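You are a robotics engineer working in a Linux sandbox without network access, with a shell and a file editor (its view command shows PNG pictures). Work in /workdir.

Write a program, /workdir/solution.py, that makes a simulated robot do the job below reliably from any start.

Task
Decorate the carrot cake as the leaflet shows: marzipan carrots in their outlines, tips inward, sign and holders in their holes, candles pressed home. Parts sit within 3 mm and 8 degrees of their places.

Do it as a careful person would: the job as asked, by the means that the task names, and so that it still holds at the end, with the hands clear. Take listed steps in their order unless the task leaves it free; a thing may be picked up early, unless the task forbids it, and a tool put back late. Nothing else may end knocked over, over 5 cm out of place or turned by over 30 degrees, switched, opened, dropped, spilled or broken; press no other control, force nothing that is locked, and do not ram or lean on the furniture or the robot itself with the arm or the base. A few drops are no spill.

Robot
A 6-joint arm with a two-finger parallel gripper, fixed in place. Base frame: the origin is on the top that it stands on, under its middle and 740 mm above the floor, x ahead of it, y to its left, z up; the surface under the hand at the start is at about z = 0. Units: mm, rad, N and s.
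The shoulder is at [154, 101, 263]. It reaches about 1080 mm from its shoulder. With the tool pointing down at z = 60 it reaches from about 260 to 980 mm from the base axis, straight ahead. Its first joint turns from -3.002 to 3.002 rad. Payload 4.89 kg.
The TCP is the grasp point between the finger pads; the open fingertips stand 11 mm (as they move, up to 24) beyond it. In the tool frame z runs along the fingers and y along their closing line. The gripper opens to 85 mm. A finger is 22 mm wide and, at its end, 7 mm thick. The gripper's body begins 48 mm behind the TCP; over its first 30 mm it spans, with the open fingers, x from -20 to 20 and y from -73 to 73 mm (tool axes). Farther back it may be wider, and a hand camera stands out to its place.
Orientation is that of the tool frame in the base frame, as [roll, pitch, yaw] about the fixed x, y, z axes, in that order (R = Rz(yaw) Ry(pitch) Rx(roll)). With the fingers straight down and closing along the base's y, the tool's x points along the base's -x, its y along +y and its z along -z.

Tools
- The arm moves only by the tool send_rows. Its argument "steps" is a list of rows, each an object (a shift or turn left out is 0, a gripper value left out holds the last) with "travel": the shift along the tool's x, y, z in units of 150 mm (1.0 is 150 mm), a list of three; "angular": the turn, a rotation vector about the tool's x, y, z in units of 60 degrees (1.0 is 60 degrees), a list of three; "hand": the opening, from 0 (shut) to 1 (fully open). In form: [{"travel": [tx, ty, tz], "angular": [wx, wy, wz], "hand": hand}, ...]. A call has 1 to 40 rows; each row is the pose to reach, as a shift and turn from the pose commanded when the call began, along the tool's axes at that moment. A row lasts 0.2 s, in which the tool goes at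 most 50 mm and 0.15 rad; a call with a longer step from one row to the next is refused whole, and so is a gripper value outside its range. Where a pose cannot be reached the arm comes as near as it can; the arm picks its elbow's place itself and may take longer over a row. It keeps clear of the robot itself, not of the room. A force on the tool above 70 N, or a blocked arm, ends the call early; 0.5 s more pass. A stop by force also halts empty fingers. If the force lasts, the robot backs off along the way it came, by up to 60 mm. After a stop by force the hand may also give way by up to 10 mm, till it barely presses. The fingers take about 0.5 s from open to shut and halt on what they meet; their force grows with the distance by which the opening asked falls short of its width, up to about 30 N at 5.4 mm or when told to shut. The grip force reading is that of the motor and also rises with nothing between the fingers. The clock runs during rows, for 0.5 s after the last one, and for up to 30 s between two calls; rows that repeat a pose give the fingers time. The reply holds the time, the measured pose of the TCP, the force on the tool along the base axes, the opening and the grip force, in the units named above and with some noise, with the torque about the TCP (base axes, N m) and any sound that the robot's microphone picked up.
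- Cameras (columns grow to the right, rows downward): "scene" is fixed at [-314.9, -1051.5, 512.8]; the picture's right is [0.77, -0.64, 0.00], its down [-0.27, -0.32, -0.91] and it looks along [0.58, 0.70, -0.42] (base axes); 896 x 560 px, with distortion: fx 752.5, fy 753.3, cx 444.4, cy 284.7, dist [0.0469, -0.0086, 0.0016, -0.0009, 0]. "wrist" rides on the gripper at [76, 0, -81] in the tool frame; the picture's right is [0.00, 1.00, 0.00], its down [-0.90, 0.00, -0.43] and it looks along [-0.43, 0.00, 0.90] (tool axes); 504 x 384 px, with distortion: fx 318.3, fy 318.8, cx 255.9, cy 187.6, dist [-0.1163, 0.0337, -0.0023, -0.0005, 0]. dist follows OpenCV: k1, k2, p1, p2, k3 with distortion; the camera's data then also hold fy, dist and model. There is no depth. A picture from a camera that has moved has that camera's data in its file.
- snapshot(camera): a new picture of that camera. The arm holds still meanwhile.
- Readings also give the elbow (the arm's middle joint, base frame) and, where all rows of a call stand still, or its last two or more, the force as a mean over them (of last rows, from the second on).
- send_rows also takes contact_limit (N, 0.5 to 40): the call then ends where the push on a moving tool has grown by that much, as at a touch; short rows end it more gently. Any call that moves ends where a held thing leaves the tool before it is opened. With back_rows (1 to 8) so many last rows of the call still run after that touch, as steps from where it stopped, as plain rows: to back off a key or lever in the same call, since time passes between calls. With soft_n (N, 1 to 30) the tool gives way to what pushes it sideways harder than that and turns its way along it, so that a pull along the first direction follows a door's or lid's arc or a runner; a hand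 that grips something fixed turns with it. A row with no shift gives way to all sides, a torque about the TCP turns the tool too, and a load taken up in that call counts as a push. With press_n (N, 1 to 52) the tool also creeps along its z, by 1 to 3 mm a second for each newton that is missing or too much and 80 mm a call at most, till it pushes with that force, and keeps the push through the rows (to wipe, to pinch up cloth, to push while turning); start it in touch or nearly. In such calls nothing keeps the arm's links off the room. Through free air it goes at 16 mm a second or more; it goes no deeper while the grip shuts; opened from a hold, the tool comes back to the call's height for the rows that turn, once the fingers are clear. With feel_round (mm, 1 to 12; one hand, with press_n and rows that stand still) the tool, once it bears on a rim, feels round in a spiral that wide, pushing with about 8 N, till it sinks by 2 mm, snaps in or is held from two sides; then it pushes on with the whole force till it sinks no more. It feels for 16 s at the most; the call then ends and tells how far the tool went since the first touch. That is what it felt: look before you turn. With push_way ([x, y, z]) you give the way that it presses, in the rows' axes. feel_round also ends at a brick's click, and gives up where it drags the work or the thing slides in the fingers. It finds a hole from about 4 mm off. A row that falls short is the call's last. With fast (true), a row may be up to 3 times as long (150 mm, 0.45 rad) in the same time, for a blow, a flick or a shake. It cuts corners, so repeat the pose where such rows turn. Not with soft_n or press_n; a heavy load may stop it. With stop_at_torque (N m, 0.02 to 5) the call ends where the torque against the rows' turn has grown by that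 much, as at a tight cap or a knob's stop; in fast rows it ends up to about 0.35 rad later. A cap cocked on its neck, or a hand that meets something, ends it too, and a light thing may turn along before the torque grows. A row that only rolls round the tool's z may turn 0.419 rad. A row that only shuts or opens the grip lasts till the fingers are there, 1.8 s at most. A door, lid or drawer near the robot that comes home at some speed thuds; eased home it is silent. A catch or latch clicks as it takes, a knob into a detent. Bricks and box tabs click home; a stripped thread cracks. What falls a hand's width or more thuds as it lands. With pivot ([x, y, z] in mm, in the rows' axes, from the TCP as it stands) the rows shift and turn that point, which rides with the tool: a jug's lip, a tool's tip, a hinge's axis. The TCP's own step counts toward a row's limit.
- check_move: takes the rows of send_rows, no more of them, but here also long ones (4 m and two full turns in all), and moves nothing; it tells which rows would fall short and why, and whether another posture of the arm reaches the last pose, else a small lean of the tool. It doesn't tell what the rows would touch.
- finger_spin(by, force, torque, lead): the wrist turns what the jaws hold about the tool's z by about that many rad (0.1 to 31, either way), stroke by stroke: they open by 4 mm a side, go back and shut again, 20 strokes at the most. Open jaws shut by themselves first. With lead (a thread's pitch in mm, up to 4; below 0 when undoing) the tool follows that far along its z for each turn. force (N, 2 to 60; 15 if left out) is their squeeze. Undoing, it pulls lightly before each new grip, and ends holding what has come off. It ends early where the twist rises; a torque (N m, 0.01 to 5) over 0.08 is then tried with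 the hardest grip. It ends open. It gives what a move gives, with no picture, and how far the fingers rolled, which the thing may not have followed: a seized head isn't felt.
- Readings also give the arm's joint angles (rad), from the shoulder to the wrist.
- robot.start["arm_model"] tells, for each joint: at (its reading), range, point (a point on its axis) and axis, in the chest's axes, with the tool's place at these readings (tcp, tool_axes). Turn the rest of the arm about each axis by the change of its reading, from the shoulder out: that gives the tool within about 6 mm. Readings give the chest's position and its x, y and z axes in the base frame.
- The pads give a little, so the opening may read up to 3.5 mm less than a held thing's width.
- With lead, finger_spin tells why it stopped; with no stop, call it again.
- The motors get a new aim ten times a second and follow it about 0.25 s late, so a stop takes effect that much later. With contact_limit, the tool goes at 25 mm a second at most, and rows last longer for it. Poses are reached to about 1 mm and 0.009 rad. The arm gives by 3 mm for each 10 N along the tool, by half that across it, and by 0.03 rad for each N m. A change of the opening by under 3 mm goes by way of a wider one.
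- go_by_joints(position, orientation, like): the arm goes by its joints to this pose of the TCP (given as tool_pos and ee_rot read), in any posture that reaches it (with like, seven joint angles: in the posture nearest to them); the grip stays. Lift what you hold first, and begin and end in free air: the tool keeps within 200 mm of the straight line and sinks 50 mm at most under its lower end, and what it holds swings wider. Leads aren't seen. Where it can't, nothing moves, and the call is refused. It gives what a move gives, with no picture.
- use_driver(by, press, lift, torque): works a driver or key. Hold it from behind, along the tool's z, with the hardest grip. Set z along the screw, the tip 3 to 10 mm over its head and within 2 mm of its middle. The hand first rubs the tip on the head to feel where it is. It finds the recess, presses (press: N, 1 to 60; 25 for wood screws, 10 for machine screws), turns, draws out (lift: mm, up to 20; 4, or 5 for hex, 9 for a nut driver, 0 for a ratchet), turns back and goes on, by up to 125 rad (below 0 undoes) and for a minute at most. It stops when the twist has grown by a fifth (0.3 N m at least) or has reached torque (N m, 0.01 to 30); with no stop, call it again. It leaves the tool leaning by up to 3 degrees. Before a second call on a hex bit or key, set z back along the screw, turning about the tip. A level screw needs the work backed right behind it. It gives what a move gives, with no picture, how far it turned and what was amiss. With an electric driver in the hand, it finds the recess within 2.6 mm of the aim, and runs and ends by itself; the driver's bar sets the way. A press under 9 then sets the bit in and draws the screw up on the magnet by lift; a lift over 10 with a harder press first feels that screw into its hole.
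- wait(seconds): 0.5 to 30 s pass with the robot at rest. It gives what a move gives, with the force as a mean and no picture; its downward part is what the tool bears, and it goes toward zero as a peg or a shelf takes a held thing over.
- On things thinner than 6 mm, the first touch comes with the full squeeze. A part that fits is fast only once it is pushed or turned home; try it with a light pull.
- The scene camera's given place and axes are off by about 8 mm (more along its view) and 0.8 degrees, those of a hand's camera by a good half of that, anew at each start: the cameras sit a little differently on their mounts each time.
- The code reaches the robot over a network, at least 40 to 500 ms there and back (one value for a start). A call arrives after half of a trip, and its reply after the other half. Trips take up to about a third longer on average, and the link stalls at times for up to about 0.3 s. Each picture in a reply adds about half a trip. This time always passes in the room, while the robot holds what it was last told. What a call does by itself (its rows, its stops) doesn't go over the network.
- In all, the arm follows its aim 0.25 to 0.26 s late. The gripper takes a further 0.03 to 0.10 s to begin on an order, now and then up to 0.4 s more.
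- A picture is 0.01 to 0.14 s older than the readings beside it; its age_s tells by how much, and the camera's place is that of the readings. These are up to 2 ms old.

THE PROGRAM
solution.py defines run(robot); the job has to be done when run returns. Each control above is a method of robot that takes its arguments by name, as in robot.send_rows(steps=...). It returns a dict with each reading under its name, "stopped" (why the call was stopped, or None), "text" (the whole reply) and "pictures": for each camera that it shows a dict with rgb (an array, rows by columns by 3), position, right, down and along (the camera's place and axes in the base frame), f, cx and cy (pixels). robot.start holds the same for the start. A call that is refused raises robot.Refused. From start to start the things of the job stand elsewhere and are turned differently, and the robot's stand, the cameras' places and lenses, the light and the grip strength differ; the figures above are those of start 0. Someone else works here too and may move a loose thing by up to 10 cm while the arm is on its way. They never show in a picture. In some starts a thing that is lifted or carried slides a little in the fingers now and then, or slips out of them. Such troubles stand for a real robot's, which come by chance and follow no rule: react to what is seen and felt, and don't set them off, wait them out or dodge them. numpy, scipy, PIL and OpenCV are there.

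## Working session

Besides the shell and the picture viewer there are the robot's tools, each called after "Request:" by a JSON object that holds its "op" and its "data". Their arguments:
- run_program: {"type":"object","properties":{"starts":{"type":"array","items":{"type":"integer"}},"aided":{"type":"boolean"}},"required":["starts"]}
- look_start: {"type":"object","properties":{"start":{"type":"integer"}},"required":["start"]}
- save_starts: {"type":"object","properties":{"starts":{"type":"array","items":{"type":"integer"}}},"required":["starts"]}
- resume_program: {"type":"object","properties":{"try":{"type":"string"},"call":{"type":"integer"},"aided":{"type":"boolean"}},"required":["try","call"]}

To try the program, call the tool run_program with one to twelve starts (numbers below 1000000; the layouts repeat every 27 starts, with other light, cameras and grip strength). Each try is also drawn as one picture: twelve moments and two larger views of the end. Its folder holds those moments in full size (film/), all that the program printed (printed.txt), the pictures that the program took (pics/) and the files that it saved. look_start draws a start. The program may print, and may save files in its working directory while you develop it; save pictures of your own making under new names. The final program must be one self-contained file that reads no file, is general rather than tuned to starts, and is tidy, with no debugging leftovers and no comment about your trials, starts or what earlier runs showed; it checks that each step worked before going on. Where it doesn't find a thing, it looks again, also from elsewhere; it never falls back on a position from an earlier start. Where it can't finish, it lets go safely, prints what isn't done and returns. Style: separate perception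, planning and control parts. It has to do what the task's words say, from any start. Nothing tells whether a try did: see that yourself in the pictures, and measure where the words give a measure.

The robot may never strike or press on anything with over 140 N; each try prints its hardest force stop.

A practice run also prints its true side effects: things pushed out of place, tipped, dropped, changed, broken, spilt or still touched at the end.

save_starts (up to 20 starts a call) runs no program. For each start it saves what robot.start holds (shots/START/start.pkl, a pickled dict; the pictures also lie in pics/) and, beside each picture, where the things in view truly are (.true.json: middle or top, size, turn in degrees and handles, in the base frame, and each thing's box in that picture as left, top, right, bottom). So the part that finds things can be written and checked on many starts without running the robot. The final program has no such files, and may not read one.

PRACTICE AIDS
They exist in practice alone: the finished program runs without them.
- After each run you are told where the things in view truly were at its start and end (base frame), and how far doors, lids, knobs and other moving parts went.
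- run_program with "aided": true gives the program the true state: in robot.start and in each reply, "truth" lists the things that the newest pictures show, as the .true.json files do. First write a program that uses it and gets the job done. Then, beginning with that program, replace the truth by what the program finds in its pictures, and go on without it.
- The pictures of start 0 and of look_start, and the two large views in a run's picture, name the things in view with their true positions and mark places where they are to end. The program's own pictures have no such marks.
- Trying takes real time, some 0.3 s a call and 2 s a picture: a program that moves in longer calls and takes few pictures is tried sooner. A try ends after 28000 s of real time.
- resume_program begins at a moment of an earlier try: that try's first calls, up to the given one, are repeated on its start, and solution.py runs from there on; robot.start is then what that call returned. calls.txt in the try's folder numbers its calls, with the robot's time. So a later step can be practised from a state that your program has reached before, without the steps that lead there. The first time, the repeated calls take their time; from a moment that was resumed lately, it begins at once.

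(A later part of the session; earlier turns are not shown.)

```bash
cd /workdir && cat src/16_kinds.py src/17_world.py
```

```text
# ======================================================================================
# Shapes: the decorations, each in a frame whose z is up when it sits on the cake
# ======================================================================================


@dataclass(eq=False)
class Grip:
    """A way to pinch a thing: along a frame's y axis, touching it on a stretch of that frame's z axis."""

    frame: np.ndarray
    length: float
    width: float
    spins: dict             # the turns about that stretch (degrees) that will do, with their costs
    rough: bool = False     # whether the thing may turn as the fingers shut, or be held above its middle


@dataclass(eq=False)
class Kind:
    """A sort of decoration."""

    name: str
    colour: str             # the colour by which it is spotted
    pieces: list            # its convex pieces, as (colour, points on the surface)
    solids: list            # what the hand keeps clear of
    middles: list           # where its origin may be, seen from the middle of its patch of colour
    rests: list             # turns in which it can lie on a level surface
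    leans: list             # turns in which it may lie against something
    grips: list             # ways to pinch it, best first
    seats: list             # its places in the cake's frame
    leeway: tuple           # how far (mm, degrees) it may seem to be off its seat
    depth: float            # how far it goes into its seat
    drops: dict             # heights above its seat at which it may be let go, with their costs
    falls: list             # turns, with their costs, from which it falls into a handy rest
    round: bool = False     # whether it is alike all round its z axis

    @cached_property
    def points(self):
        return np.concatenate([points for _, points in self.pieces])

    @cached_property
    def skin(self):
        return np.concatenate([solid.points() for solid in self.solids])

    def height(self, rotation):
        """How high its origin is above a surface on which it lies so turned."""
        return -(self.points @ rotation[..., 2, :3, None])[..., 0].min(axis=-1)


def carrot_section(x, radius):
    """A slice of the carrot, which is flattened underneath."""
    y, z, _ = circle(radius).T
    return np.c_[np.full(len(y), x), y, np.maximum(0.93 * z + 0.8 * radius, 0) - 6.5]


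def carrot_leaf(side):
    root, end = np.array([8.5, 1.2 * side, -0.3]), np.array([15.5, 4.35 * side, 0.4])
    return carry(frame_along(end - root, root), lathe((1.6, 0), (1.6, gap(root, end))))


ANY_SPIN = dict.fromkeys(range(0, 360, 15), 0.0)
FLAT_SPIN = {0: 0.0, 180: 0.0}
SKEW_SPIN = {spin + half: abs(spin) / 15 for spin in (-24, -16, -8, 0, 8, 16, 24) for half in (0, 180)}

CARROT_MIDDLE = -5.0
CARROT_LEVEL = -0.5
CARROT = Kind(
    "carrot", "orange",
    pieces=[("orange", np.concatenate([carrot_section(*station) for station in
                                       ((-26.7, 1.5), (-24.6, 2.8), (4.2, 8.15), (8.2, 5.8), (9.3, 3))])),
            *(("green", carrot_leaf(side)) for side in (-1, 0, 1))],
    solids=[Solid.box(np.eye(4), [-10, -8, -6.5], [17, 8, 6.5]), Solid.box(np.eye(4), [-27, -5, -6.5], [-10, 5, 2])],
    middles=[[0, 0, 0], [4, 0, 0]],
    rests=[np.eye(4), turn(X, np.pi) @ turn(Y, 16 * DEG)],
    leans=[turn(X, angle * DEG) for angle in (-115, -60, 60, 115)],
    grips=[Grip(shift([2, 0, 0]) @ turn(Y, 90 * DEG), 10, 16,
                {spin + half: abs(spin) / 30 for spin in (-45, -30, -15, 0, 15, 30, 45) for half in (0, 180)}),
           Grip(shift([2, 0, 0]) @ turn(Y, 90 * DEG), 10, 13.5, {90: 0.0, 270: 0.0})],
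    seats=[turn(Z, heading) @ shift([44 - CARROT_MIDDLE, 0, CARROT_LEVEL + 6.5]) for heading in OUTLINE_HEADINGS],
    leeway=(2.0, 6), depth=0, drops={0: 0.0, 1.5: 1.0},
    falls=[(turn(X, angle * DEG), abs(angle) / 20) for angle in (-50, -35, -20, 0, 20, 35, 50)]
    + [(turn(Y, angle * DEG), abs(angle) / 15) for angle in (-70, -60, -45, -25, 25, 45, 60, 70)])

HOLDER_TIP = -26.0
HOLDER = Kind(
    "holder", "white",
    pieces=[("white", lathe((8, 7), (8, -3.4), (6.6, -6))), ("white", lathe((2, -6), (2, -21.4), (0.7, HOLDER_TIP)))],
    solids=[Solid.cylinder(np.eye(4), 8, -6, 7), Solid.cylinder(np.eye(4), 2, HOLDER_TIP, -6)],
    middles=[[0, 0, 0]],
    rests=[turn(Y, 90 * DEG), turn(Y, np.pi), np.eye(4)],
    leans=[turn(Y, 65 * DEG), turn(Y, 115 * DEG)],
    grips=[Grip(shift([0, 0, 1.5]), 11, 16, ANY_SPIN), Grip(shift([0, 0, -17]), 9, 4, ANY_SPIN),
           Grip(shift([0, 0, -9.5]) @ turn(Y, 90 * DEG) @ turn(Z, 90 * DEG), 3, 33, SKEW_SPIN)],
    seats=[shift(hole + 7.2 * Z) for hole in HOLDER_HOLES],
    leeway=(2.5, 12), depth=20, drops={0: 0.0, 3: 0.2, 6: 0.6},
    falls=[(turn(Y, angle * DEG), abs(angle - 90) / 30) for angle in (0, 30, 60, 75, 90, 105)], round=True)

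SIGN_FOOT = -58.0
SIGN = Kind(
    "sign", "pink",
    pieces=[("pink", corners([-2, -35, -18], [2, 35, 18]))],
    solids=[Solid.box(np.eye(4), [-2, -35, -18], [2, 35, 18]), Solid.box(np.eye(4), [-2, -20, SIGN_FOOT], [2, 20, -18])],
    middles=grid([0], [-26, -13, 0, 13, 26], [-10, 0, 10]),
    rests=[turn(Y, 90 * DEG), turn(Y, -90 * DEG)],
    leans=[],
    grips=[Grip(shift([0, 0, 5]) @ turn(Z, 90 * DEG), 22, 4, FLAT_SPIN), Grip(np.eye(4), 16, 70, FLAT_SPIN)],
    seats=[shift(SIGN_HOLES.mean(axis=0) + 33.2 * Z)],
    leeway=(3.5, 8), depth=26, drops={0: 0.0, 5: 0.5},
    falls=[(turn(Y, angle * DEG), 3 - abs(angle) / 30) for angle in (-90, -45, -15, 15, 45, 90)])

CANDLE_FOOT = -31.0
CANDLE = Kind(
    "candle", "blue",
    pieces=[("stripes", lathe((4, CANDLE_FOOT), (4, 27), (1.8, 31)))],
    solids=[Solid.cylinder(np.eye(4), 4, CANDLE_FOOT, 31), Solid.cylinder(np.eye(4), 0.6, 31, 37)],
    middles=grid([0], [0], np.arange(-28, 29, 7)),
    rests=[turn(Y, 90 * DEG), np.eye(4)],
    leans=[turn(Y, 75 * DEG), turn(Y, 105 * DEG)],
    grips=[Grip(shift([0, 0, height]), length, 8, ANY_SPIN) for height, length in ((14, 22), (0, 10), (-20, 10))],
    seats=[seat @ shift([0, 0, -2 - CANDLE_FOOT]) for seat in HOLDER.seats],
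    leeway=(4.5, 9), depth=9, drops={0: 0.0},
    falls=[(turn(Y, angle * DEG), abs(angle - 90) / 15) for angle in (15, 45, 75, 90, 105)], round=True)

LEAFLET_ORDER = (CARROT, HOLDER, SIGN, CANDLE)


@dataclass(eq=False)
class Part:
    """A thing to put on the cake. Its seat is the place on the cake in which it was seen to sit."""

    kind: Kind
    pose: np.ndarray
    seat: int = None
    sure: bool = True
    failures: int = 0

    @property
    def position(self):
        return self.pose[:3, 3]


@dataclass
class World:
    """What is known of the things on the table; the pose of the held one is in the tool's frame."""

    board: np.ndarray = None
    cake: np.ndarray = None
    parts: list = field(default_factory=list)
    held: Part = None

    def loose(self, kind):
        return [part for part in self.parts if part.kind is kind and part.seat is None]

    def seated(self, kind=None):
        return [part for part in self.parts if kind in (None, part.kind) and part.seat is not None]

    def wanted(self, kind):
        """How many of a kind the cake still lacks."""
        return len(self.free_seats(kind))

    def move_cake(self, pose):
        for part in self.seated():
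            part.pose = pose @ inverse(self.cake) @ part.pose
        self.cake = pose

    def free_seats(self, kind):
        return sorted(set(range(len(kind.seats))) - {part.seat for part in self.seated(kind)})

    def put_in(self, part, seat):
        part.pose, part.seat, part.sure = self.cake @ part.kind.seats[seat], seat, True

    def fits_seat(self, kind, pose, seat, proud=2.5):
        """Whether a thing in a pose is in a place on the cake, standing out by `proud` mm at most."""
        off = inverse(self.cake @ kind.seats[seat]) @ pose
        turned = angle_between(off[:3, 2], Z) if kind.round else np.linalg.norm(rotation_vector(off))
        return np.hypot(*off[:2, 3]) < kind.leeway[0] and -4 < off[2, 3] < proud and turned < kind.leeway[1] * DEG

    def seat_under(self, part):
        """The free hole in which a loose thing stands, if it does."""
        return next((seat for seat in self.free_seats(part.kind)
                     if part.kind.depth and self.fits_seat(part.kind, part.pose, seat, part.kind.depth - 3)), None)

    def fixtures(self):
        board = [] if self.board is None else furniture(self.board)
        cake = [] if self.cake is None else [solid.moved(self.cake) for solid in CAKE_SOLIDS]
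        return [TABLE, *board, *cake]

    def solids(self, *without):
        parts = [part for part in self.parts if part not in without]
        return self.fixtures() + [solid.moved(part.pose) for part in parts for solid in part.kind.solids]

    def near(self, kind, point, reach):
        """The known parts of a kind within reach of a point, nearest first."""
        parts = [part for part in self.parts if part.kind is kind and gap(part.position, point) < reach]
        return sorted(parts, key=lambda part: gap(part.position, point))

    def in_sight(self, eyes, points, without=(), skip=2.0, margin=-0.3):
        """Whether the lines from points toward eyes are free, but for their first `skip` mm."""
        steps = skip + np.linspace(0, 11.5, 18)[:, None] ** 2
        lines = points[..., None, :] + unit(eyes - points)[..., None, :] * steps
        unsure = [part for part in self.parts if not part.sure]
        return clearance(self.solids(*without, *unsure)[1:] + ROBOT_STAND, lines, margin + 1) > margin

    def ground(self, points):
        """The height of the table, board, racks or cake under or over points."""
        levels = np.arange(0, 90.0)
        columns = points[..., None, :] * [1, 1, 0] + levels[:, None] * Z
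        inside = [solid.distance(columns) < 0.5 for solid in self.fixtures()]
        return np.max(levels * np.any(inside, axis=0), axis=-1)
```

```bash
cd /workdir && cat src/20_view.py src/22_find.py
```

```text
# ======================================================================================
# Perception
# ======================================================================================


def ramp(values, low, high):
    """0 at `low`, 1 at `high`, and level beyond them."""
    return np.clip((values - low) / (high - low), 0, 1)


def band(values, middle, width):
    """1 within `width` of the middle, and 0 beyond twice that."""
    return ramp(np.abs(values - middle), 2 * width, width)


# Colours go by brightness and by tones: the logarithms of red and of blue over green, 0 for white.
TABLE_TONES = np.array([-0.10, -0.025])
COLOURS = {
    "wood": lambda light, red, blue: band(red, 0.29, 0.11) * band(blue, -0.38, 0.14),
    "table": lambda light, red, blue: ramp(red, -0.02, -0.06) * band(blue, -0.03, 0.08) * ramp(light, 40, 70),
    "cream": lambda light, red, blue: band(red, 0.03, 0.06) * band(blue, -0.06, 0.08) * ramp(light, 90, 130),
    "ring": lambda light, red, blue: ramp(red - blue, 0.33, 0.83) * ramp(red, 0.06, 0.18),
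    "outline": lambda light, red, blue: ramp(-red - blue, 0.12, 0.85) * ramp(red, 0.04, -0.02),
    "orange": lambda light, red, blue: ramp(red, 0.38, 0.58) * ramp(blue, -0.3, -0.55),
    "green": lambda light, red, blue: ramp(red, -0.05, -0.3) * ramp(blue, -0.15, -0.35),
    "pink": lambda light, red, blue: ramp(red, 0.15, 0.45) * ramp(blue, 0.0, 0.2),
    "blue": lambda light, red, blue: ramp(blue - red, 0.3, 0.55),
    "stripes": lambda light, red, blue: np.maximum(ramp(blue - red, 0.15, 0.3), COLOURS["white"](light, red, blue)),
    "white": lambda light, red, blue: (ramp(red, -0.075, -0.03) * ramp(red, 0.16, 0.07) * ramp(light, 25, 50)
                                       * ramp(blue + 0.8 * np.maximum(red - 0.02, 0), -0.055, -0.02)
                                       * ramp(blue, 0.1, 0.05)),
}


class View:
    """A picture with its camera's lens and pose."""

    def __init__(self, picture, tool=None, opening=None, mount=None):
        self.rgb = picture["rgb"].astype(np.float32)
        self.focal = np.array([picture["f"], picture.get("fy", picture["f"])])
        self.centre = np.array([picture["cx"], picture["cy"]])
        self.lens = np.array(picture.get("dist", np.zeros(5)), float)
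        self.size = np.array(self.rgb.shape[1::-1])
        self.tool, self.opening = tool, opening
        self.cast, self.colours = np.array([0.02, -0.05]), {}
        if tool is None:
            axes = np.stack([picture[name] for name in ("right", "down", "along")], axis=1)
            self.camera = pose_of(Rotation.from_matrix(axes).as_matrix(), picture["position"])
        else:
            self.camera = tool @ mount

    @property
    def eye(self):
        return self.camera[:3, 3]

    def project(self, points, camera=None):
        """Pixels of points; those far outside the field of view land far outside the picture."""
        camera = self.camera if camera is None else camera
        local = (points - camera[:3, 3]) @ camera[:3, :3]
        x, y = np.moveaxis(local[..., :2] / np.maximum(local[..., 2:], 1e-3), -1, 0)
        k1, k2, p1, p2, k3 = self.lens
        square = np.minimum(x * x + y * y, 1.6)
        gain = 1 + square * (k1 + square * (k2 + square * k3)) + 2 * np.clip(p1 * y + p2 * x, -0.1, 0.1)
        return self.centre + self.focal * np.stack([x * gain + p2 * square, y * gain + p1 * square], axis=-1)

    def rays(self, pixels):
        (fx, fy), (cx, cy) = self.focal, self.centre
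        matrix = np.array([[fx, 0, cx], [0, fy, cy], [0, 0, 1]])
        flat = cv2.undistortPoints(np.array(pixels, float).reshape(-1, 1, 2), matrix, self.lens)[:, 0]
        return unit(np.c_[flat, np.ones(len(flat))] @ self.camera[:3, :3].T)

    def on_level(self, pixels, height):
        rays = self.rays(pixels)
        return self.eye + rays * (height - self.eye[2]) / np.minimum(rays[:, 2:], -1e-3)

    def scale(self, point):
        """Pixels for each mm at a point."""
        return self.focal[0] / max((point - self.eye) @ self.camera[:3, 2], 1.0)

    @staticmethod
    def read(image, pixels):
        """Values between the pixels of an image, 0 outside it."""
        where = np.clip(pixels, -9, 9999).astype(np.float32).reshape(-1, pixels.shape[-2], 2)
        values = cv2.remap(image, where, None, cv2.INTER_LINEAR)
        return values.reshape(pixels.shape[:-1] + image.shape[2:])

    @cached_property
    def tones(self):
        """Brightness, and the logarithms of red and of blue over green."""
        red, green, blue = np.moveaxis(cv2.GaussianBlur(self.rgb, (0, 0), 0.6) + 4, -1, 0)
        return green, np.log(red / green), np.log(blue / green)

    def colour(self, name):
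        """How well each pixel fits a colour, from 0 to 1."""
        key = (name, *self.cast)
        if key not in self.colours:
            light, red, blue = self.tones
            fit = COLOURS[name](light, red - self.cast[0], blue - self.cast[1])
            if name == "white":
                fit = np.where(self.rgb.max(axis=-1) > 251, self._highlights(), fit)
            self.colours[key] = fit.astype(np.float32)
        return self.colours[key]

    def _highlights(self):
        """Overexposed patches that are too small to be the paper or the icing."""
        glaring = (self.rgb.max(axis=-1) > 251).astype(np.uint8)
        size = int(22 * self.focal[0] / max(self.eye[2] - 20, 100))
        wide = cv2.morphologyEx(glaring, cv2.MORPH_OPEN, cv2.getStructuringElement(cv2.MORPH_ELLIPSE, (size, size)))
        _, patches = cv2.connectedComponents(glaring)
        return ~np.isin(patches, patches[wide > 0]) & (self.rgb.min(axis=-1) > 225)

    def uncovered(self, shapes, margin):
        """1 where none of some convex shapes, each given by points, comes within `margin` pixels."""
        mask = np.ones(self.rgb.shape[:2], np.uint8)
        for points in shapes:
            if np.all((points - self.eye) @ self.camera[:3, 2] > 5):
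                cv2.fillConvexPoly(mask, cv2.convexHull(np.round(self.project(points)).astype(np.int32)), 0)
        return cv2.erode(mask, np.ones((2 * margin + 1,) * 2, np.uint8)).astype(np.float32)

    @cached_property
    def clear(self):
        """1 where the hand does not hide the view, else 0."""
        if self.tool is None:
            return self.uncovered([], 0)
        boxes = [corners(low, high) for low, high in finger_boxes(self.opening)]
        boxes += [box * [1, -1, 1] for box in boxes] + [corners([-20, -66, -70], [20, 66, -46])]
        return self.uncovered([carry(self.tool, box) for box in boxes], 4)


@dataclass
class Marks:
    """Points of a thing that a view shows at some pixels, as measured along some directions."""

    view: View
    points: np.ndarray
    pixels: np.ndarray
    directions: np.ndarray
    weight: float = 1.0

    def misfit(self, pose):
        return dot(self.view.project(carry(pose, self.points)) - self.pixels, self.directions)

    def slopes(self, pose, frame):
        """How the misfit grows as the thing shifts and turns along a frame's axes."""
        points = carry(pose, self.points)
        moved = self.view.project(points + 0.01 * frame[:3, :3].T[:, None]) - self.view.project(points)
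        along = dot(moved, self.directions).T / 0.01
        return np.c_[along, np.cross(carry(inverse(frame), points), along)]


@dataclass
class Belief:
    """A pose that a thing is thought to have, with spreads of shift and turn along a frame's axes."""

    pose: np.ndarray
    spread: np.ndarray
    axes: np.ndarray = field(default_factory=lambda: np.eye(4))

    def rows(self, pose):
        """Slopes and misfits, for nudges of the pose."""
        to_axes = self.axes[:3, :3].T
        off = np.r_[to_axes @ (pose - self.pose)[:3, 3], to_axes @ rotation_vector(pose @ inverse(self.pose))]
        spread = np.asarray(self.spread, float)
        return np.kron(np.eye(2), to_axes @ pose[:3, :3]) / spread[:, None], off / spread


def robust_weights(marks, misfit, tolerance):
    return marks.weight / np.sqrt(1 + (misfit / tolerance) ** 2)


def solve(rows):
    """The step that removes most of the misfit, for pairs of slopes and misfits."""
    slopes, misfits = map(np.concatenate, zip(*rows))
    return -np.linalg.lstsq(slopes, misfits, rcond=None)[0]


def adjust(pose, all_marks, belief, tolerance):
    """The pose that best agrees with marks and belief; misfits beyond `tolerance` px count for less."""
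    for _ in range(2):
        rows = [belief.rows(pose)]
        for marks in all_marks:
            misfit = marks.misfit(pose)
            weights = robust_weights(marks, misfit, tolerance)
            rows.append((marks.slopes(pose, pose) * weights[:, None], misfit * weights))
        pose = nudged(pose, solve(rows))
    return pose


def along_polygon(vertices, spacing):
    """Evenly spaced points on a closed polygon, and its direction at each."""
    points, directions = [], []
    for a, b in zip(vertices, np.roll(vertices, -1, axis=0)):
        count = max(round(gap(a, b) / spacing), 1)
        points.append(a + (b - a) * ((np.arange(count) + 0.5) / count)[:, None])
        directions.append(np.tile(unit(b - a), (count, 1)))
    return np.concatenate(points), np.concatenate(directions)


def normals_in(view, points, directions):
    """Unit vectors in the picture at right angles to lines through points."""
    along = unit(view.project(points + 0.1 * directions) - view.project(points))
    return along[:, ::-1] * [1, -1]


class Plan:
    """Colour evidence from some views, laid out on a level plane."""

    def __init__(self, views, colours, middle, reach, cell):
        self.cell, steps = cell, np.arange(-reach, reach + cell / 2, cell)
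        self.points = middle + np.stack(np.broadcast_arrays(steps[None], steps[:, None], 0), axis=-1)
        total, count = 0, 0
        for view in views:
            pixels = view.project(self.points)
            layers = np.stack([view.clear * view.colour(name) for name in colours] + [view.clear], axis=-1)
            values = view.read(layers, pixels)
            total, count = total + values[..., :-1], count + values[..., -1:]
        self.evidence = (total / np.maximum(count, 1)).astype(np.float32)

    def match(self, pattern, radius, turns):
        """The pose at which a pattern (points -> weights of the colours) fits best, and its score."""
        half = int(radius / self.cell)
        steps = np.arange(-half, half + 1) * self.cell
        flat = np.stack(np.meshgrid(steps, steps), axis=-1)
        best = (-np.inf, None)
        for angle in np.arange(turns) * 2 * np.pi / turns:
            weights = pattern(flat @ turn(Z, angle)[:2, :2]).astype(np.float32)
            scores = cv2.matchTemplate(self.evidence, weights, cv2.TM_CCORR) / np.maximum(weights, 0).sum()
            _, score, _, (column, row) = cv2.minMaxLoc(scores)
            if score > best[0]:
                best = (score, shift(self.points[row + half, column + half]) @ turn(Z, angle))
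        return best[1], best[0]


def within(points, low, high):
    return np.all((points > low) & (points < high), axis=-1)


def board_pattern(points):
    """Weights of wood, table and cream round the board's middle."""
    board, paper = within(points, -BOARD_HALF, BOARD_HALF), within(points, *PAPER)
    border = within(points, -BOARD_HALF - 50, BOARD_HALF + 50) & ~board
    leaflet = border & within(points, [BOARD_HALF[0], -200], [np.inf, 200])
    areas = np.stack([board & ~paper, paper, border & ~leaflet, leaflet], axis=-1)
    return areas @ np.array([[1, -1, 0], [-1, -1, 1], [-1, 0.3, 0], [-0.5, -0.5, 0.5]])


def find_board(views):
    """The board's rough pose, or None."""
    plan = Plan(views, ("wood", "table", "cream"), np.array([300, 0, BOARD_TOP]), 1050, 5.0)
    pose, score = plan.match(board_pattern, 350, 120)
    return shift([0, 0, -BOARD_TOP]) @ pose if score > 0.25 else None


def border_marks(view, world, reach):
    """Where the wood ends at the board's edge and at the paper, sought up to `reach` mm to either side."""
    marks, steps = [], np.linspace(-reach - 2, reach + 2, 41)
    for (low, high), sense, step_down in (((-BOARD_HALF, BOARD_HALF), 1, BOARD_TOP), (PAPER, -1, 0)):
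        points, directions = along_polygon(corners([*low, BOARD_TOP], [*high, BOARD_TOP])[[0, 4, 6, 2]], 10)
        outward = sense * np.cross(directions, Z)
        points[:, 2] -= step_down * (dot(carry(inverse(world.board), view.eye) - points, outward) > 0)
        pixels = view.project(carry(world.board, points[:, None] + outward[:, None] * steps[:, None]))
        wood = view.read(view.colour("wood"), pixels)
        fall = np.minimum(wood[:, :-8], wood[:, 2:-6]) - np.maximum(wood[:, 6:-2], wood[:, 8:])
        fall = np.maximum(fall - 0.5, 0) * (view.read(view.clear, pixels).min(axis=1, keepdims=True) > 0.5)
        fall *= np.abs(np.arange(fall.shape[1]) - fall.argmax(axis=1)[:, None]) < 4
        found = points + outward * (fall @ steps[4:-4] / np.maximum(fall.sum(axis=1), 1e-6))[:, None]
        placed = carry(world.board, points)
        seen = (fall.sum(axis=1) > 0) & world.in_sight(view.eye, placed + Z)
        normals = normals_in(view, placed, directions @ world.board[:3, :3].T)
        marks.append(Marks(view, points[seen], view.project(carry(world.board, found))[seen], normals[seen]))
    return [some for some in marks if len(some.points)]


def fit_board(views, world):
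    """The board's pose near the believed one, and the count of marks that bear it out."""
    belief, trial = Belief(world.board, [15, 15, 0.01, 1e-5, 1e-5, 0.03]), World(world.board, world.cake)
    for reach in (60, 40, 25, 12, 6, 4):
        marks = [some for view in views for some in border_marks(view, trial, reach)]
        trial.board = adjust(trial.board, marks, belief, reach / 5)
    return trial.board, sum(np.sum(np.abs(some.misfit(trial.board)) < 3) for some in marks)


def colour_cast(views, board):
    """The tones that white has in these views, as told by the table round the board."""
    points = grid(np.arange(-280, 140, 8), np.arange(-330, 300, 8), [0])
    points = carry(board, points[~within(points[:, :2], -BOARD_HALF - 40, BOARD_HALF + 40)])
    samples = []
    for view in views:
        pixels = view.project(points)
        light, red, blue = (view.read(tone, pixels) for tone in view.tones)
        plain = (view.read(view.clear, pixels) > 0.9) & (light > 70) & (light < 245) & (red < 0.02)
        samples.append(np.c_[red, blue][plain])
    samples = np.concatenate(samples)
    return np.median(samples, axis=0) - TABLE_TONES if len(samples) > 50 else views[0].cast


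def outline_points(spacing):
    """Points on the three outlines in the cake's frame, and the lines' directions there."""
    points, directions = along_polygon(np.c_[OUTLINE, np.full(len(OUTLINE), OUTLINE_LEVEL)], spacing)
    turns = turn(Z, np.array(OUTLINE_HEADINGS))
    return carry(turns, points).reshape(-1, 3), carry(turns, directions).reshape(-1, 3)


def cake_pattern(points):
    """Weights of ring, outline and cream on the cake's top; it may be decorated or bare."""
    ring = KDTree(RINGS[:, :2]).query(points)[0] < RING_RADIUS + 1
    line = KDTree(outline_points(1.0)[0][:, :2]).query(points)[0]
    icing = (np.linalg.norm(points, axis=-1) < 72) & ~ring & (line > 3)
    areas = np.stack([ring, line < 3, icing, icing & (line > 11)], axis=-1)
    return areas @ np.array([[4, 0, 0], [0, 6, 0], [0, -0.6, 0.15], [-0.8, 0, 0]])


def spot_cake(view, near, reach):
    """The rough pose of what looks most like the cake within `reach` of a point, and its score."""
    middle = np.array([*near[:2], BOARD_TOP + RING_LEVEL])
    return Plan([view], ("ring", "outline", "cream"), middle, reach + 80, 2.5).match(cake_pattern, 75, 90)


def ring_marks(view, cake, free):
    """The middles of those rings that a view shows whole."""
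    patch = grid(*[np.arange(-9, 9.1, 0.75)] * 2, [0])
    patch = patch[np.linalg.norm(patch, axis=1) < 9]
    middles = RINGS.copy()
    for _ in range(5):
        pixels = view.project(carry(cake, middles[:, None] + patch))
        weights = view.read(view.colour("ring"), pixels)
        middles += weights @ patch / np.maximum(weights.sum(axis=1, keepdims=True), 1)
    share = weights.mean(axis=1) / (RING_RADIUS / 9) ** 2
    whole = (view.read(free, pixels).min(axis=1) > 0.5) & (share > 0.65) & (share < 1.5)
    return Marks(view, np.repeat(RINGS[whole], 2, axis=0),
                 np.repeat(view.project(carry(cake, middles[whole])), 2, axis=0),
                 np.tile(np.eye(2), (whole.sum(), 1)), weight=3.0)


def outline_marks(view, cake, free, reach):
    """The middle of the outlines' piping, sought up to `reach` mm to either side."""
    points, directions = outline_points(6.0)
    across, steps = np.cross(directions, Z), np.linspace(-reach, reach, 21)
    pixels = view.project(carry(cake, points[:, None] + across[:, None] * steps[:, None]))
    profile = view.read(view.colour("outline"), pixels)
    weights = np.maximum(profile - 0.5 * profile.max(axis=1, keepdims=True), 0)
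    seen = (profile.max(axis=1) > 0.12) & (view.read(free, pixels).min(axis=1) > 0.5)
    seen &= weights[:, [0, -1]].max(axis=1) == 0
    found = points + across * (weights @ steps / np.maximum(weights.sum(axis=1), 1e-6))[:, None]
    normals = normals_in(view, carry(cake, points), directions @ cake[:3, :3].T)
    return Marks(view, points[seen], view.project(carry(cake, found))[seen], normals[seen])


def cake_marks(views, cake, covers, reach):
    """Marks on the cake's top wherever none of the convex shapes in `covers` hides it."""
    marks = []
    for view in views:
        free = view.clear * view.uncovered(covers, 1)
        marks += [ring_marks(view, cake, free), outline_marks(view, cake, free, reach)]
    return [some for some in marks if len(some.points)]


def fit_cake(views, belief, covers=()):
    """The cake's pose near a believed one, and the marks that bear it out."""
    cake = belief.pose
    for reach, tolerance in ((7, 3), (6, 2), (5, 1), (3.5, 0.7), (3, 0.5)):
        marks = cake_marks(views, cake, covers, reach)
        cake = adjust(cake, marks, belief, tolerance)
    return cake, marks


def support(all_marks, pose):
    """The weighted count of marks that agree with a pose."""
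    return sum(marks.weight * np.sum(np.abs(marks.misfit(pose)) < 1) for marks in all_marks)


def cake_alone(view, near):
    """The cake's pose by one close view of its bare top, and the marks; None if it is not there."""
    cake, marks = fit_cake([view], Belief(spot_cake(view, near, 130)[0], [10, 10, 6, 0.1, 0.1, 0.1]))
    return (cake, marks) if support(marks, cake) > 45 else None


def calibrate(views, all_marks, cake):
    """The camera's mount and the cake's pose that bring marks from several views into line."""
    mount = CAMERA_MOUNT
    nominal = Belief(CAMERA_MOUNT, [8, 8, 8, 0.015, 0.015, 0.015])
    for tolerance in (10, 10, 3, 1, 0.5, 0.5, 0.5):
        slopes, misfits = nominal.rows(mount)
        rows = [(np.c_[np.zeros((6, 6)), slopes], misfits)]
        for marks in all_marks:
            misfit = marks.misfit(cake)
            weights = robust_weights(marks, misfit, tolerance)
            slopes = np.c_[marks.slopes(cake, cake), -marks.slopes(cake, marks.view.camera)]
            rows.append((slopes * weights[:, None], misfit * weights))
        step = solve(rows)
        cake, mount = nudged(cake, step[:6]), nudged(mount, step[6:])
        for view in views:
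            view.camera = view.tool @ mount
    return mount, cake
```

```bash
cd /workdir && cat src/24_parts.py src/30_plan_arm.py src/32_plan_path.py
```

```text
def silhouette(view, kind, pose, spacing=2.5):
    """Points round a thing's outline in a view, with their outward normals and their pieces' numbers."""
    hulls, found = [], []
    for _, points in kind.pieces:
        pixels = view.project(carry(pose, points))
        ring = cv2.convexHull(pixels.astype(np.float32), returnPoints=False)[:, 0]
        ring = np.r_[ring, ring[0]]
        edges = np.diff(pixels[ring], axis=0)
        run = np.r_[0, np.cumsum(np.linalg.norm(edges, axis=1))]
        count = int(np.clip(run[-1] / spacing, 6, 90))
        stops = (np.arange(count) + 0.5) * run[-1] / count
        edge = np.clip(np.searchsorted(run, stops) - 1, 0, len(edges) - 1)
        share = ((stops - run[edge]) / np.maximum(np.diff(run)[edge], 1e-9))[:, None]
        outward = unit(edges)[:, ::-1] * [1, -1]
        hulls.append((outward, dot(outward, pixels[ring[:-1]])))
        found.append(((1 - share) * points[ring[edge]] + share * points[ring[edge + 1]], outward[edge]))
    points, normals = map(np.concatenate, zip(*found))
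    piece = np.repeat(np.arange(len(found)), [len(some) for some, _ in found])
    beyond, outer = view.project(carry(pose, points)) + normals, np.ones(len(points), bool)
    for number, (outward, offsets) in enumerate(hulls):
        outer &= (piece == number) | ((beyond @ outward.T - offsets).max(axis=1) > 0.5)
    return points[outer], normals[outer], piece[outer]


def edge_marks(view, kind, pose, reach, world=None):
    """Where a thing's outline shows, up to `reach` px from where it should, and how well each point fits."""
    points, normals, piece = silhouette(view, kind, pose)
    placed = carry(pose, points)
    pixels = view.project(placed)
    seen = view.read(view.clear, pixels) > 0.9
    if world is not None:
        seen &= world.in_sight(view.eye, placed + 0.7 * Z, world.near(kind, pose[:3, 3], 20)[:1])
    points, normals, piece, pixels = points[seen], normals[seen], piece[seen], pixels[seen]
    if not len(points):
        return Marks(view, points, pixels, normals), np.zeros(0)
    steps = np.arange(-reach - 3, reach + 3.1, 0.5)
    lines = pixels[:, None] + normals[:, None] * steps[:, None]
    rgb, own = view.read(view.rgb, lines), np.zeros(lines.shape[:2])
    colours = np.array([colour for colour, _ in kind.pieces])[piece]
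    for colour in set(colours):
        own[colours == colour] = view.read(view.colour(colour), lines[colours == colour])
    own = ndimage.uniform_filter1d(own, 5, axis=1)
    drop = np.clip(own[:, 2:-10] - own[:, 10:-2], 0, 1)
    change = np.linalg.norm(rgb[:, 8:-4] - rgb[:, 4:-8], axis=-1) / (rgb[:, 6:-6].mean(axis=-1) + 30)
    strength, offsets = np.sqrt(change) * (drop + 0.15), steps[6:-6]
    best = (strength * np.exp(-0.5 * (offsets / (1.5 * reach)) ** 2)).argmax(axis=1)
    near = np.abs(np.arange(len(offsets)) - best[:, None]) <= 3
    peak = np.maximum(change - 0.6 * (change * near).max(axis=1, keepdims=True), 0) * near
    offset = peak @ offsets / np.maximum(peak.sum(axis=1), 1e-9)
    rows = np.arange(len(best))
    certainty = ramp(change[rows, best], 0.02, 0.1) * (0.25 + 0.75 * ramp(drop[rows, best], 0.05, 0.45))
    marks = Marks(view, points, pixels + normals * offset[:, None], normals, certainty)
    return marks, certainty * np.exp(-0.5 * (offset / 0.8) ** 2)


def agreement(views, kind, pose, world=None):
    """How well each point of a thing's outline that is in sight fits the views, from 0 to 1."""
    return np.concatenate([edge_marks(view, kind, pose, 2, world)[1] for view in views])


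def fit_part(views, kind, belief, world=None, reaches=(4, 3, 2, 1.5, 1)):
    """The pose near a believed one at which a thing's outline fits the views, and its score from 0 to 1."""
    pose = belief.pose
    for reach in reaches:
        found = [edge_marks(view, kind, pose, max(reach * view.scale(pose[:3, 3]), 1.5), world)[0] for view in views]
        pose = adjust(pose, [marks for marks in found if len(marks.points)], belief, 0.4 * reach)
    fits = agreement(views, kind, pose, world)
    return pose, fits.sum() / max(len(fits), 25)


def peaks(view, kind, world):
    """Rays through the middles of patches that have a kind's colour and lie in the work area."""
    scale = view.focal[0] / max(view.eye[2] - 20, 100)
    patch = cv2.GaussianBlur(view.colour(kind.colour) * view.clear, (0, 0), 3.5 * scale)
    size = 2 * int(7 * scale) + 1
    rows, columns = np.nonzero((patch == cv2.dilate(patch, np.ones((size, size), np.uint8))) & (patch > 0.22))
    if not len(rows):
        return np.zeros((0, 3))
    pixels = np.c_[columns, rows][np.argsort(-patch[rows, columns])]
    return view.rays(pixels)[within(carry(inverse(world.board), view.on_level(pixels, 10))[:, :2], *WORK_AREA)]


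def guesses(views, kind, world, eye, ray):
    """For each way of lying, the pose on a ray that covers most of the kind's colours."""
    line = eye + ray * ((np.arange(min(eye[2] - 40, 130), 0, -1.5) - eye[2]) / min(ray[2], -0.2))[:, None]
    above = line[:, 2] - world.ground(line)
    cores = [(colour, 0.5 * (points + points.mean(axis=0))[::3]) for colour, points in kind.pieces]
    spins = turn(Z, np.arange(24) * 15 * DEG)
    for rest in kind.rests + kind.leans:
        reached = np.flatnonzero(above < kind.height(rest))
        if not len(reached) or above[reached[0]] < kind.height(rest) - 12:
            continue
        poses = (shift(line[reached[0]]) @ spins @ rest)[:, None] @ shift(kind.middles)
        poses = poses.reshape(-1, 4, 4)
        cover = np.mean([view.read(view.colour(colour), view.project(carry(poses, core))).mean(axis=1)
                         for view in views for colour, core in cores], axis=0)
        if cover.max() > 0.3:
            yield poses[cover.argmax()]


def settled(views, kind, pose, score, world):
    """The fit with the thing at rest on the ground, if that suits the views about as well."""
    for rest in kind.rests:
        up = pose[:3, :3] @ rest[2, :3]
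        level = np.cross(Z, pose[:3, 2])
        if kind.round and abs(rest[2, 2]) < 0.5:
            up = unit(np.cross(pose[:3, 2], level))
        if angle_between(up, Z) < (14 if kind.round else 25) * DEG:
            flat = pose_of(turn(unit(np.cross(up, Z)), angle_between(up, Z))[:3, :3] @ pose[:3, :3], pose[:3, 3])
            flat[2, 3] = world.ground(pose[:3, 3]) + kind.height(rest)
            sunk = clearance(world.fixtures(), carry(flat, kind.points), 1) < -1.5
            if abs(flat[2, 3] - pose[2, 3]) < 3 and not sunk:
                fit = fit_part(views, kind, Belief(flat, [3, 3, 0.1, 0.003, 0.003, 0.2]), world, (1.5, 1))
                if fit[1] > score - 0.12:
                    return fit[0], max(fit[1], score) + 0.02
    return pose, score


def upright_frame(kind, pose):
    """The pose of a round thing with its y axis level, if it lies; any other pose as it is."""
    return frame_along(pose[:3, 2], pose[:3, 3]) if kind.round and abs(pose[2, 2]) < 0.95 else pose


def nearest_spin(kind, pose, earlier):
    """The pose of a round thing turned about its axis as it was earlier; any other pose as it is."""
    relative = inverse(pose) @ earlier
    return pose @ turn(Z, kind.round * np.arctan2(relative[1, 0] - relative[0, 1], relative[0, 0] + relative[1, 1]))


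def spot_parts(views, kind, world, near=None, reach=np.inf):
    """Loose things of a kind that some views show, as poses and scores, best first."""
    found = []
    for view in views:
        for ray in peaks(view, kind, world):
            if near is not None and np.linalg.norm(np.cross(near - view.eye, ray)) > reach:
                continue
            line = view.eye + ray * np.arange(60, 600, 2.0)[:, None]
            if any(score > 0.55 and clearance(kind.solids, carry(inverse(pose), line), 2) < 1
                   for pose, score in found):
                continue
            fits = []
            for guess in guesses(views, kind, world, view.eye, ray):
                belief = Belief(guess, [4, 4, 3, 0.25, 0.25, 0.25])
                pose, score = fit_part(views, kind, belief, None, (4, 2.5, 1.5))
                fits.append((pose, score))
            fits = [fit_part(views, kind, Belief(pose, [3, 3, 3, 0.2, 0.2, 0.2]), world, (1.5, 1))
                    for pose, score in sorted(fits, key=lambda fit: -fit[1])[:3] if score > 0.25]
            fits = [settled(views, kind, *fit, world) for fit in fits]
            fits = [fit for fit in fits if abs(clearance(world.fixtures(), carry(fit[0], kind.points), 9)) < 4]
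            if fits:
                found.append(max(fits, key=lambda fit: fit[1]))
    distinct = []
    for pose, score in sorted(found, key=lambda fit: -fit[1]):
        if all(gap(pose[:3, 3], other[:3, 3]) > 11 for other, _ in distinct):
            distinct.append((pose, score))
    return distinct

# ======================================================================================
# Planning
# ======================================================================================


class Kinematics:
    """Closed-form kinematics of the arm in its elbow-up posture."""

    def __init__(self, start):
        model = start["arm_model"]
        joints = [0, 1, 3, 4, 5, 6]
        point, axis = np.array(model["point"])[joints], np.array(model["axis"])[joints]
        self.low, self.high = np.array(model["range"])[joints].T + [[0.06], [-0.06]]
        self.low[4], self.high[4] = 35 * DEG, 142 * DEG
        self.root = point[0] + start["chest position"]
        self.upper_side, self.fore_side, self.wrist_side = (point[[1, 2, 4]] - point[0]) @ axis[1]
        self.upper = np.linalg.norm(np.cross(point[2] - point[1], axis[1]))
        self.fore = gap(point[3], point[2])
        self.wrist = abs((point[5] - point[4]) @ axis[4])
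        self.tool = (np.array(model["tcp"]) - point[4]) @ axis[5]

    @staticmethod
    def _heading(angle):
        """The level unit vectors along and beside the arm's plane."""
        cos, sin, zero = np.cos(angle), np.sin(angle), np.zeros_like(angle)
        return np.stack([cos, sin, zero], axis=-1), np.stack([-sin, cos, zero], axis=-1)

    def joints(self, poses):
        """Joint angles for tool poses, and whether each is in reach."""
        x_axis, z_axis = poses[..., :3, 0], poses[..., :3, 2]
        wrist = poses[..., :3, 3] - self.tool * z_axis - self.root
        side = self.wrist_side / np.maximum(np.hypot(wrist[..., 0], wrist[..., 1]), 1e-6)
        q0 = np.arctan2(wrist[..., 1], wrist[..., 0]) - np.arcsin(np.minimum(side, 1))
        ahead, beside = self._heading(q0)
        q4 = angle_between(z_axis, beside)
        link = unit(np.cross(z_axis, beside))
        end = wrist - self.wrist * link
        out, up = dot(end, ahead), end[..., 2]
        bend = (out ** 2 + up ** 2 - self.upper ** 2 - self.fore ** 2) / (2 * self.upper * self.fore)
        q2 = np.arccos(np.clip(bend, -1, 1))
        q1 = np.arctan2(out, up) - np.arctan2(self.fore * np.sin(q2), self.upper + self.fore * np.cos(q2))
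        q3 = q1 + q2 - np.arctan2(-link[..., 2], dot(link, ahead))
        q5 = np.arctan2(dot(x_axis, np.cross(link, z_axis)), -dot(x_axis, link))
        q = np.stack([q0, q1, q2, q3, q4, q5], axis=-1)
        return q, (side < 0.9) & (bend < 0.97) & np.all((q > self.low) & (q < self.high), axis=-1)

    def _chain(self, q):
        ahead, beside = self._heading(q[..., 0])
        _, q1, q2, q3, q4, q5 = np.moveaxis(q[..., None], -2, 0)
        elbow = self.root + self.upper * (np.sin(q1) * ahead + np.cos(q1) * Z)
        end = elbow + self.fore * (np.sin(q1 + q2) * ahead + np.cos(q1 + q2) * Z)
        link = np.cos(q1 + q2 - q3) * ahead - np.sin(q1 + q2 - q3) * Z
        z_axis = np.sin(q4) * np.cross(beside, link) + np.cos(q4) * beside
        x_axis = np.sin(q5) * np.cross(link, z_axis) - np.cos(q5) * link
        return beside, elbow, end, link, x_axis, z_axis

    def poses(self, q):
        beside, _, end, link, x_axis, z_axis = self._chain(q)
        position = end + self.wrist_side * beside + self.wrist * link + self.tool * z_axis
        return pose_of(np.stack([x_axis, np.cross(z_axis, x_axis), z_axis], axis=-1), position)

    def spheres(self, q):
        """Centres and radii of spheres that cover the links from the upper arm to the wrist."""
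        beside, elbow, end, link, _, z_axis = self._chain(q)
        upper, fore, wrist = (side * beside for side in (self.upper_side, self.fore_side, self.wrist_side))
        centre = end + wrist + self.wrist * link
        limbs = [((self.root + elbow) / 2 + upper, elbow + upper, 58, 4),
                 (elbow + fore, end + fore, 42, 14),
                 (end + fore - 22 * beside, end + wrist, 44, 5),
                 (end + wrist - 22 * link, centre, 44, 4),
                 (centre - 22 * z_axis, centre + 50 * z_axis, 44, 3)]
        centres = np.concatenate([np.linspace(a, b, count, axis=-2) for a, b, _, count in limbs], axis=-2)
        return centres, np.concatenate([np.full(count, radius) for _, _, radius, count in limbs])



class Trouble(Exception):
    """A step did not go as planned."""


class Missing(Exception):
    """A thing that the job needs cannot be found."""


@dataclass
class Hand:
    """The hand's opening and, in the tool's frame, points on what it holds."""

    opening: float
    load: np.ndarray = field(default_factory=lambda: np.zeros((0, 3)))

    @property
    def points(self):
        return np.concatenate([finger_points(round(self.opening)), self.load])

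    @property
    def spheres(self):
        return hand_spheres(round(self.opening))

    def lowest(self, poses):
        spheres = carry(poses, self.spheres[:, :3])[..., 2] - self.spheres[:, 3]
        return np.minimum(carry(poses, self.points)[..., 2].min(axis=-1), spheres.min(axis=-1))


class Paths:
    """Plans motions of the arm that keep clear of everything in the world."""

    ROW_SHIFT, ROW_TURN = 42.0, 0.12
    TRAVEL_MARGIN = 14.0
    JOINT_EFFORT = np.array([1.5, 1.5, 1.5, 0.8, 0.8, 0.6])

    def __init__(self, kinematics, world):
        self.kinematics, self.world = kinematics, world
        self.random = np.random.default_rng(0)

    def slack(self, poses, hand, solids, most=20.0):
        """Free room round fingers, hand and arm beyond what each needs; -inf out of reach."""
        q, reached = self.kinematics.joints(poses)
        centres, radii = self.kinematics.spheres(q)
        bodies = [(carry(poses, hand.points), 0.0, 0.0, 4.0),
                  (carry(poses, hand.spheres[:, :3]), hand.spheres[:, 3], 3.0, 6.0),
                  (centres, radii, 8.0, 8.0)]
        room = np.where(reached, most, -np.inf)
        for points, radius, from_things, from_stand in bodies:
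            for group, need in ((solids, from_things), (ROBOT_STAND, from_stand)):
                room = np.minimum(room, clearance(group, points, most + need, radius) - need)
        return room

    def effort(self, start, q):
        return np.linalg.norm((q - start) * self.JOINT_EFFORT, axis=-1)

    def _rows(self, waypoints, fineness=1):
        """Tool poses along straight lines in joint space."""
        rows = []
        for a, b in zip(waypoints, waypoints[1:]):
            poses = self.kinematics.poses(np.linspace(a, b, 9))
            steps = inverse(poses[:-1]) @ poses[1:]
            count = 8 * max(np.linalg.norm(steps[:, :3, 3], axis=1).max() / self.ROW_SHIFT,
                            np.linalg.norm(rotation_vector(steps), axis=1).max() / self.ROW_TURN)
            rows.append(np.linspace(a, b, fineness * int(np.ceil(count)) + 1)[1:])
        return self.kinematics.poses(np.concatenate(rows))

    def _raised(self, pose, hand, solids, height):
        """Joint angles as far above a pose as is free, up to where the hand clears `height`."""
        rise = np.linspace(0, max(height - hand.lowest(pose), 0), 9)
        poses = shift(rise[:, None] * Z) @ pose
        room = self.slack(poses, hand, solids)
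        q = self.kinematics.joints(poses)[0]
        free = (room > min(room[0], self.TRAVEL_MARGIN) - 0.5) & (np.abs(q[:, 5] - q[0, 5]) < 1)
        return q[max(np.cumprod(free).sum() - 1, 0)]

    def route(self, start, goal, hand):
        """Rows from one tool pose to another, over the loose things unless the way is short; or None."""
        solids, ends = self.world.solids(), np.stack([start, goal])
        first, last = self.kinematics.joints(ends)[0]
        end_room = np.maximum(self.slack(ends, hand, solids), -20)
        low = min(hand.lowest(ends).min(), CLUTTER_HEIGHT) - 12
        near = gap(start[:3, 3], goal[:3, 3]) < 160
        heights = [0] * near + [CLUTTER_HEIGHT + 15, 180, 250]
        raised = [[self._raised(end, hand, solids, height) for end in ends] for height in heights]
        for attempt in range(160):
            a, b = raised[attempt % len(raised)]
            spread = 0.6 * np.sqrt(attempt // len(raised) / 40)
            via = (a + b) / 2 + spread * self.random.normal(size=6) * [0.8, 0.5, 0.5, 1, 1, 0.5]
            waypoints = [first, a, via, b, last] if spread else [first, a, b, last]
            poses = self._rows(waypoints, fineness=2)
            from_ends = np.linalg.norm(poses[:, None, :3, 3] - ends[:, :3, 3], axis=-1)
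            need = np.minimum((end_room + 0.1 * from_ends).min(axis=1), self.TRAVEL_MARGIN) - 1
            if np.all(hand.lowest(poses) > low) and np.all(self.slack(poses, hand, solids) > need):
                return self._rows(waypoints)
        return None

    def viewpoints(self, start, target, distance, hand, mount, earlier=(), lean=15 * DEG, height=45.0, roll=0.0):
        """Tool poses from which the hand's camera sees a point, best first.

        They look from about `lean` off the vertical and keep the hand above `height`. They look from
        another side than the earlier views did, with the camera turned by at least `roll` from those.
        """
        tilts = [np.eye(4)] + [turn(axis, angle * DEG) for axis in (X, Y) for angle in (-40, -20, 20, 40)]
        spins = turn(Z, np.arange(18) * 20 * DEG)
        tools = (spins[:, None] @ TOOL_DOWN @ np.array(tilts)).reshape(-1, 4, 4)
        aims = unit([[0, -0.1, 1], [-0.28, -0.15, 1], [0.28, -0.15, 1], [0, -0.28, 1]])
        cameras = np.repeat(tools @ mount, len(aims), axis=0)
        rays = (cameras[:, :3, :3] @ np.tile(aims, (len(tools), 1))[..., None])[..., 0]
        cameras[:, :3, 3] = target - distance * rays
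        poses = cameras @ inverse(mount)
        q, reached = self.kinematics.joints(poses)
        cost = self.effort(self.kinematics.joints(start)[0], q) + 3 * np.abs(angle_between(rays, -Z) - lean)
        cost += angle_between(poses[:, :3, 2], -Z) + 0.2 * (np.arange(len(poses)) % len(aims) > 0)
        for view in earlier:
            cost += 14 * np.maximum(38 * DEG - angle_between(rays, target - view.eye), 0)
            cost += 6 * np.maximum(roll - np.linalg.norm(rotation_vector(inverse(view.camera) @ cameras), axis=1), 0)
        under = [part for part in self.world.parts if part.seat is not None or gap(part.position, target) < 15]
        usable = reached & (hand.lowest(poses) > height)
        usable[usable] = self.world.in_sight(cameras[usable, :3, 3], target + 8 * Z, under, skip=25, margin=6)
        order, solids = np.flatnonzero(usable)[np.argsort(cost[usable])], self.world.solids()
        for batch in np.array_split(order, len(order) // 40 + 1):
            if len(batch):
                yield from poses[batch][self.slack(poses[batch], hand, solids) > self.TRAVEL_MARGIN]
```

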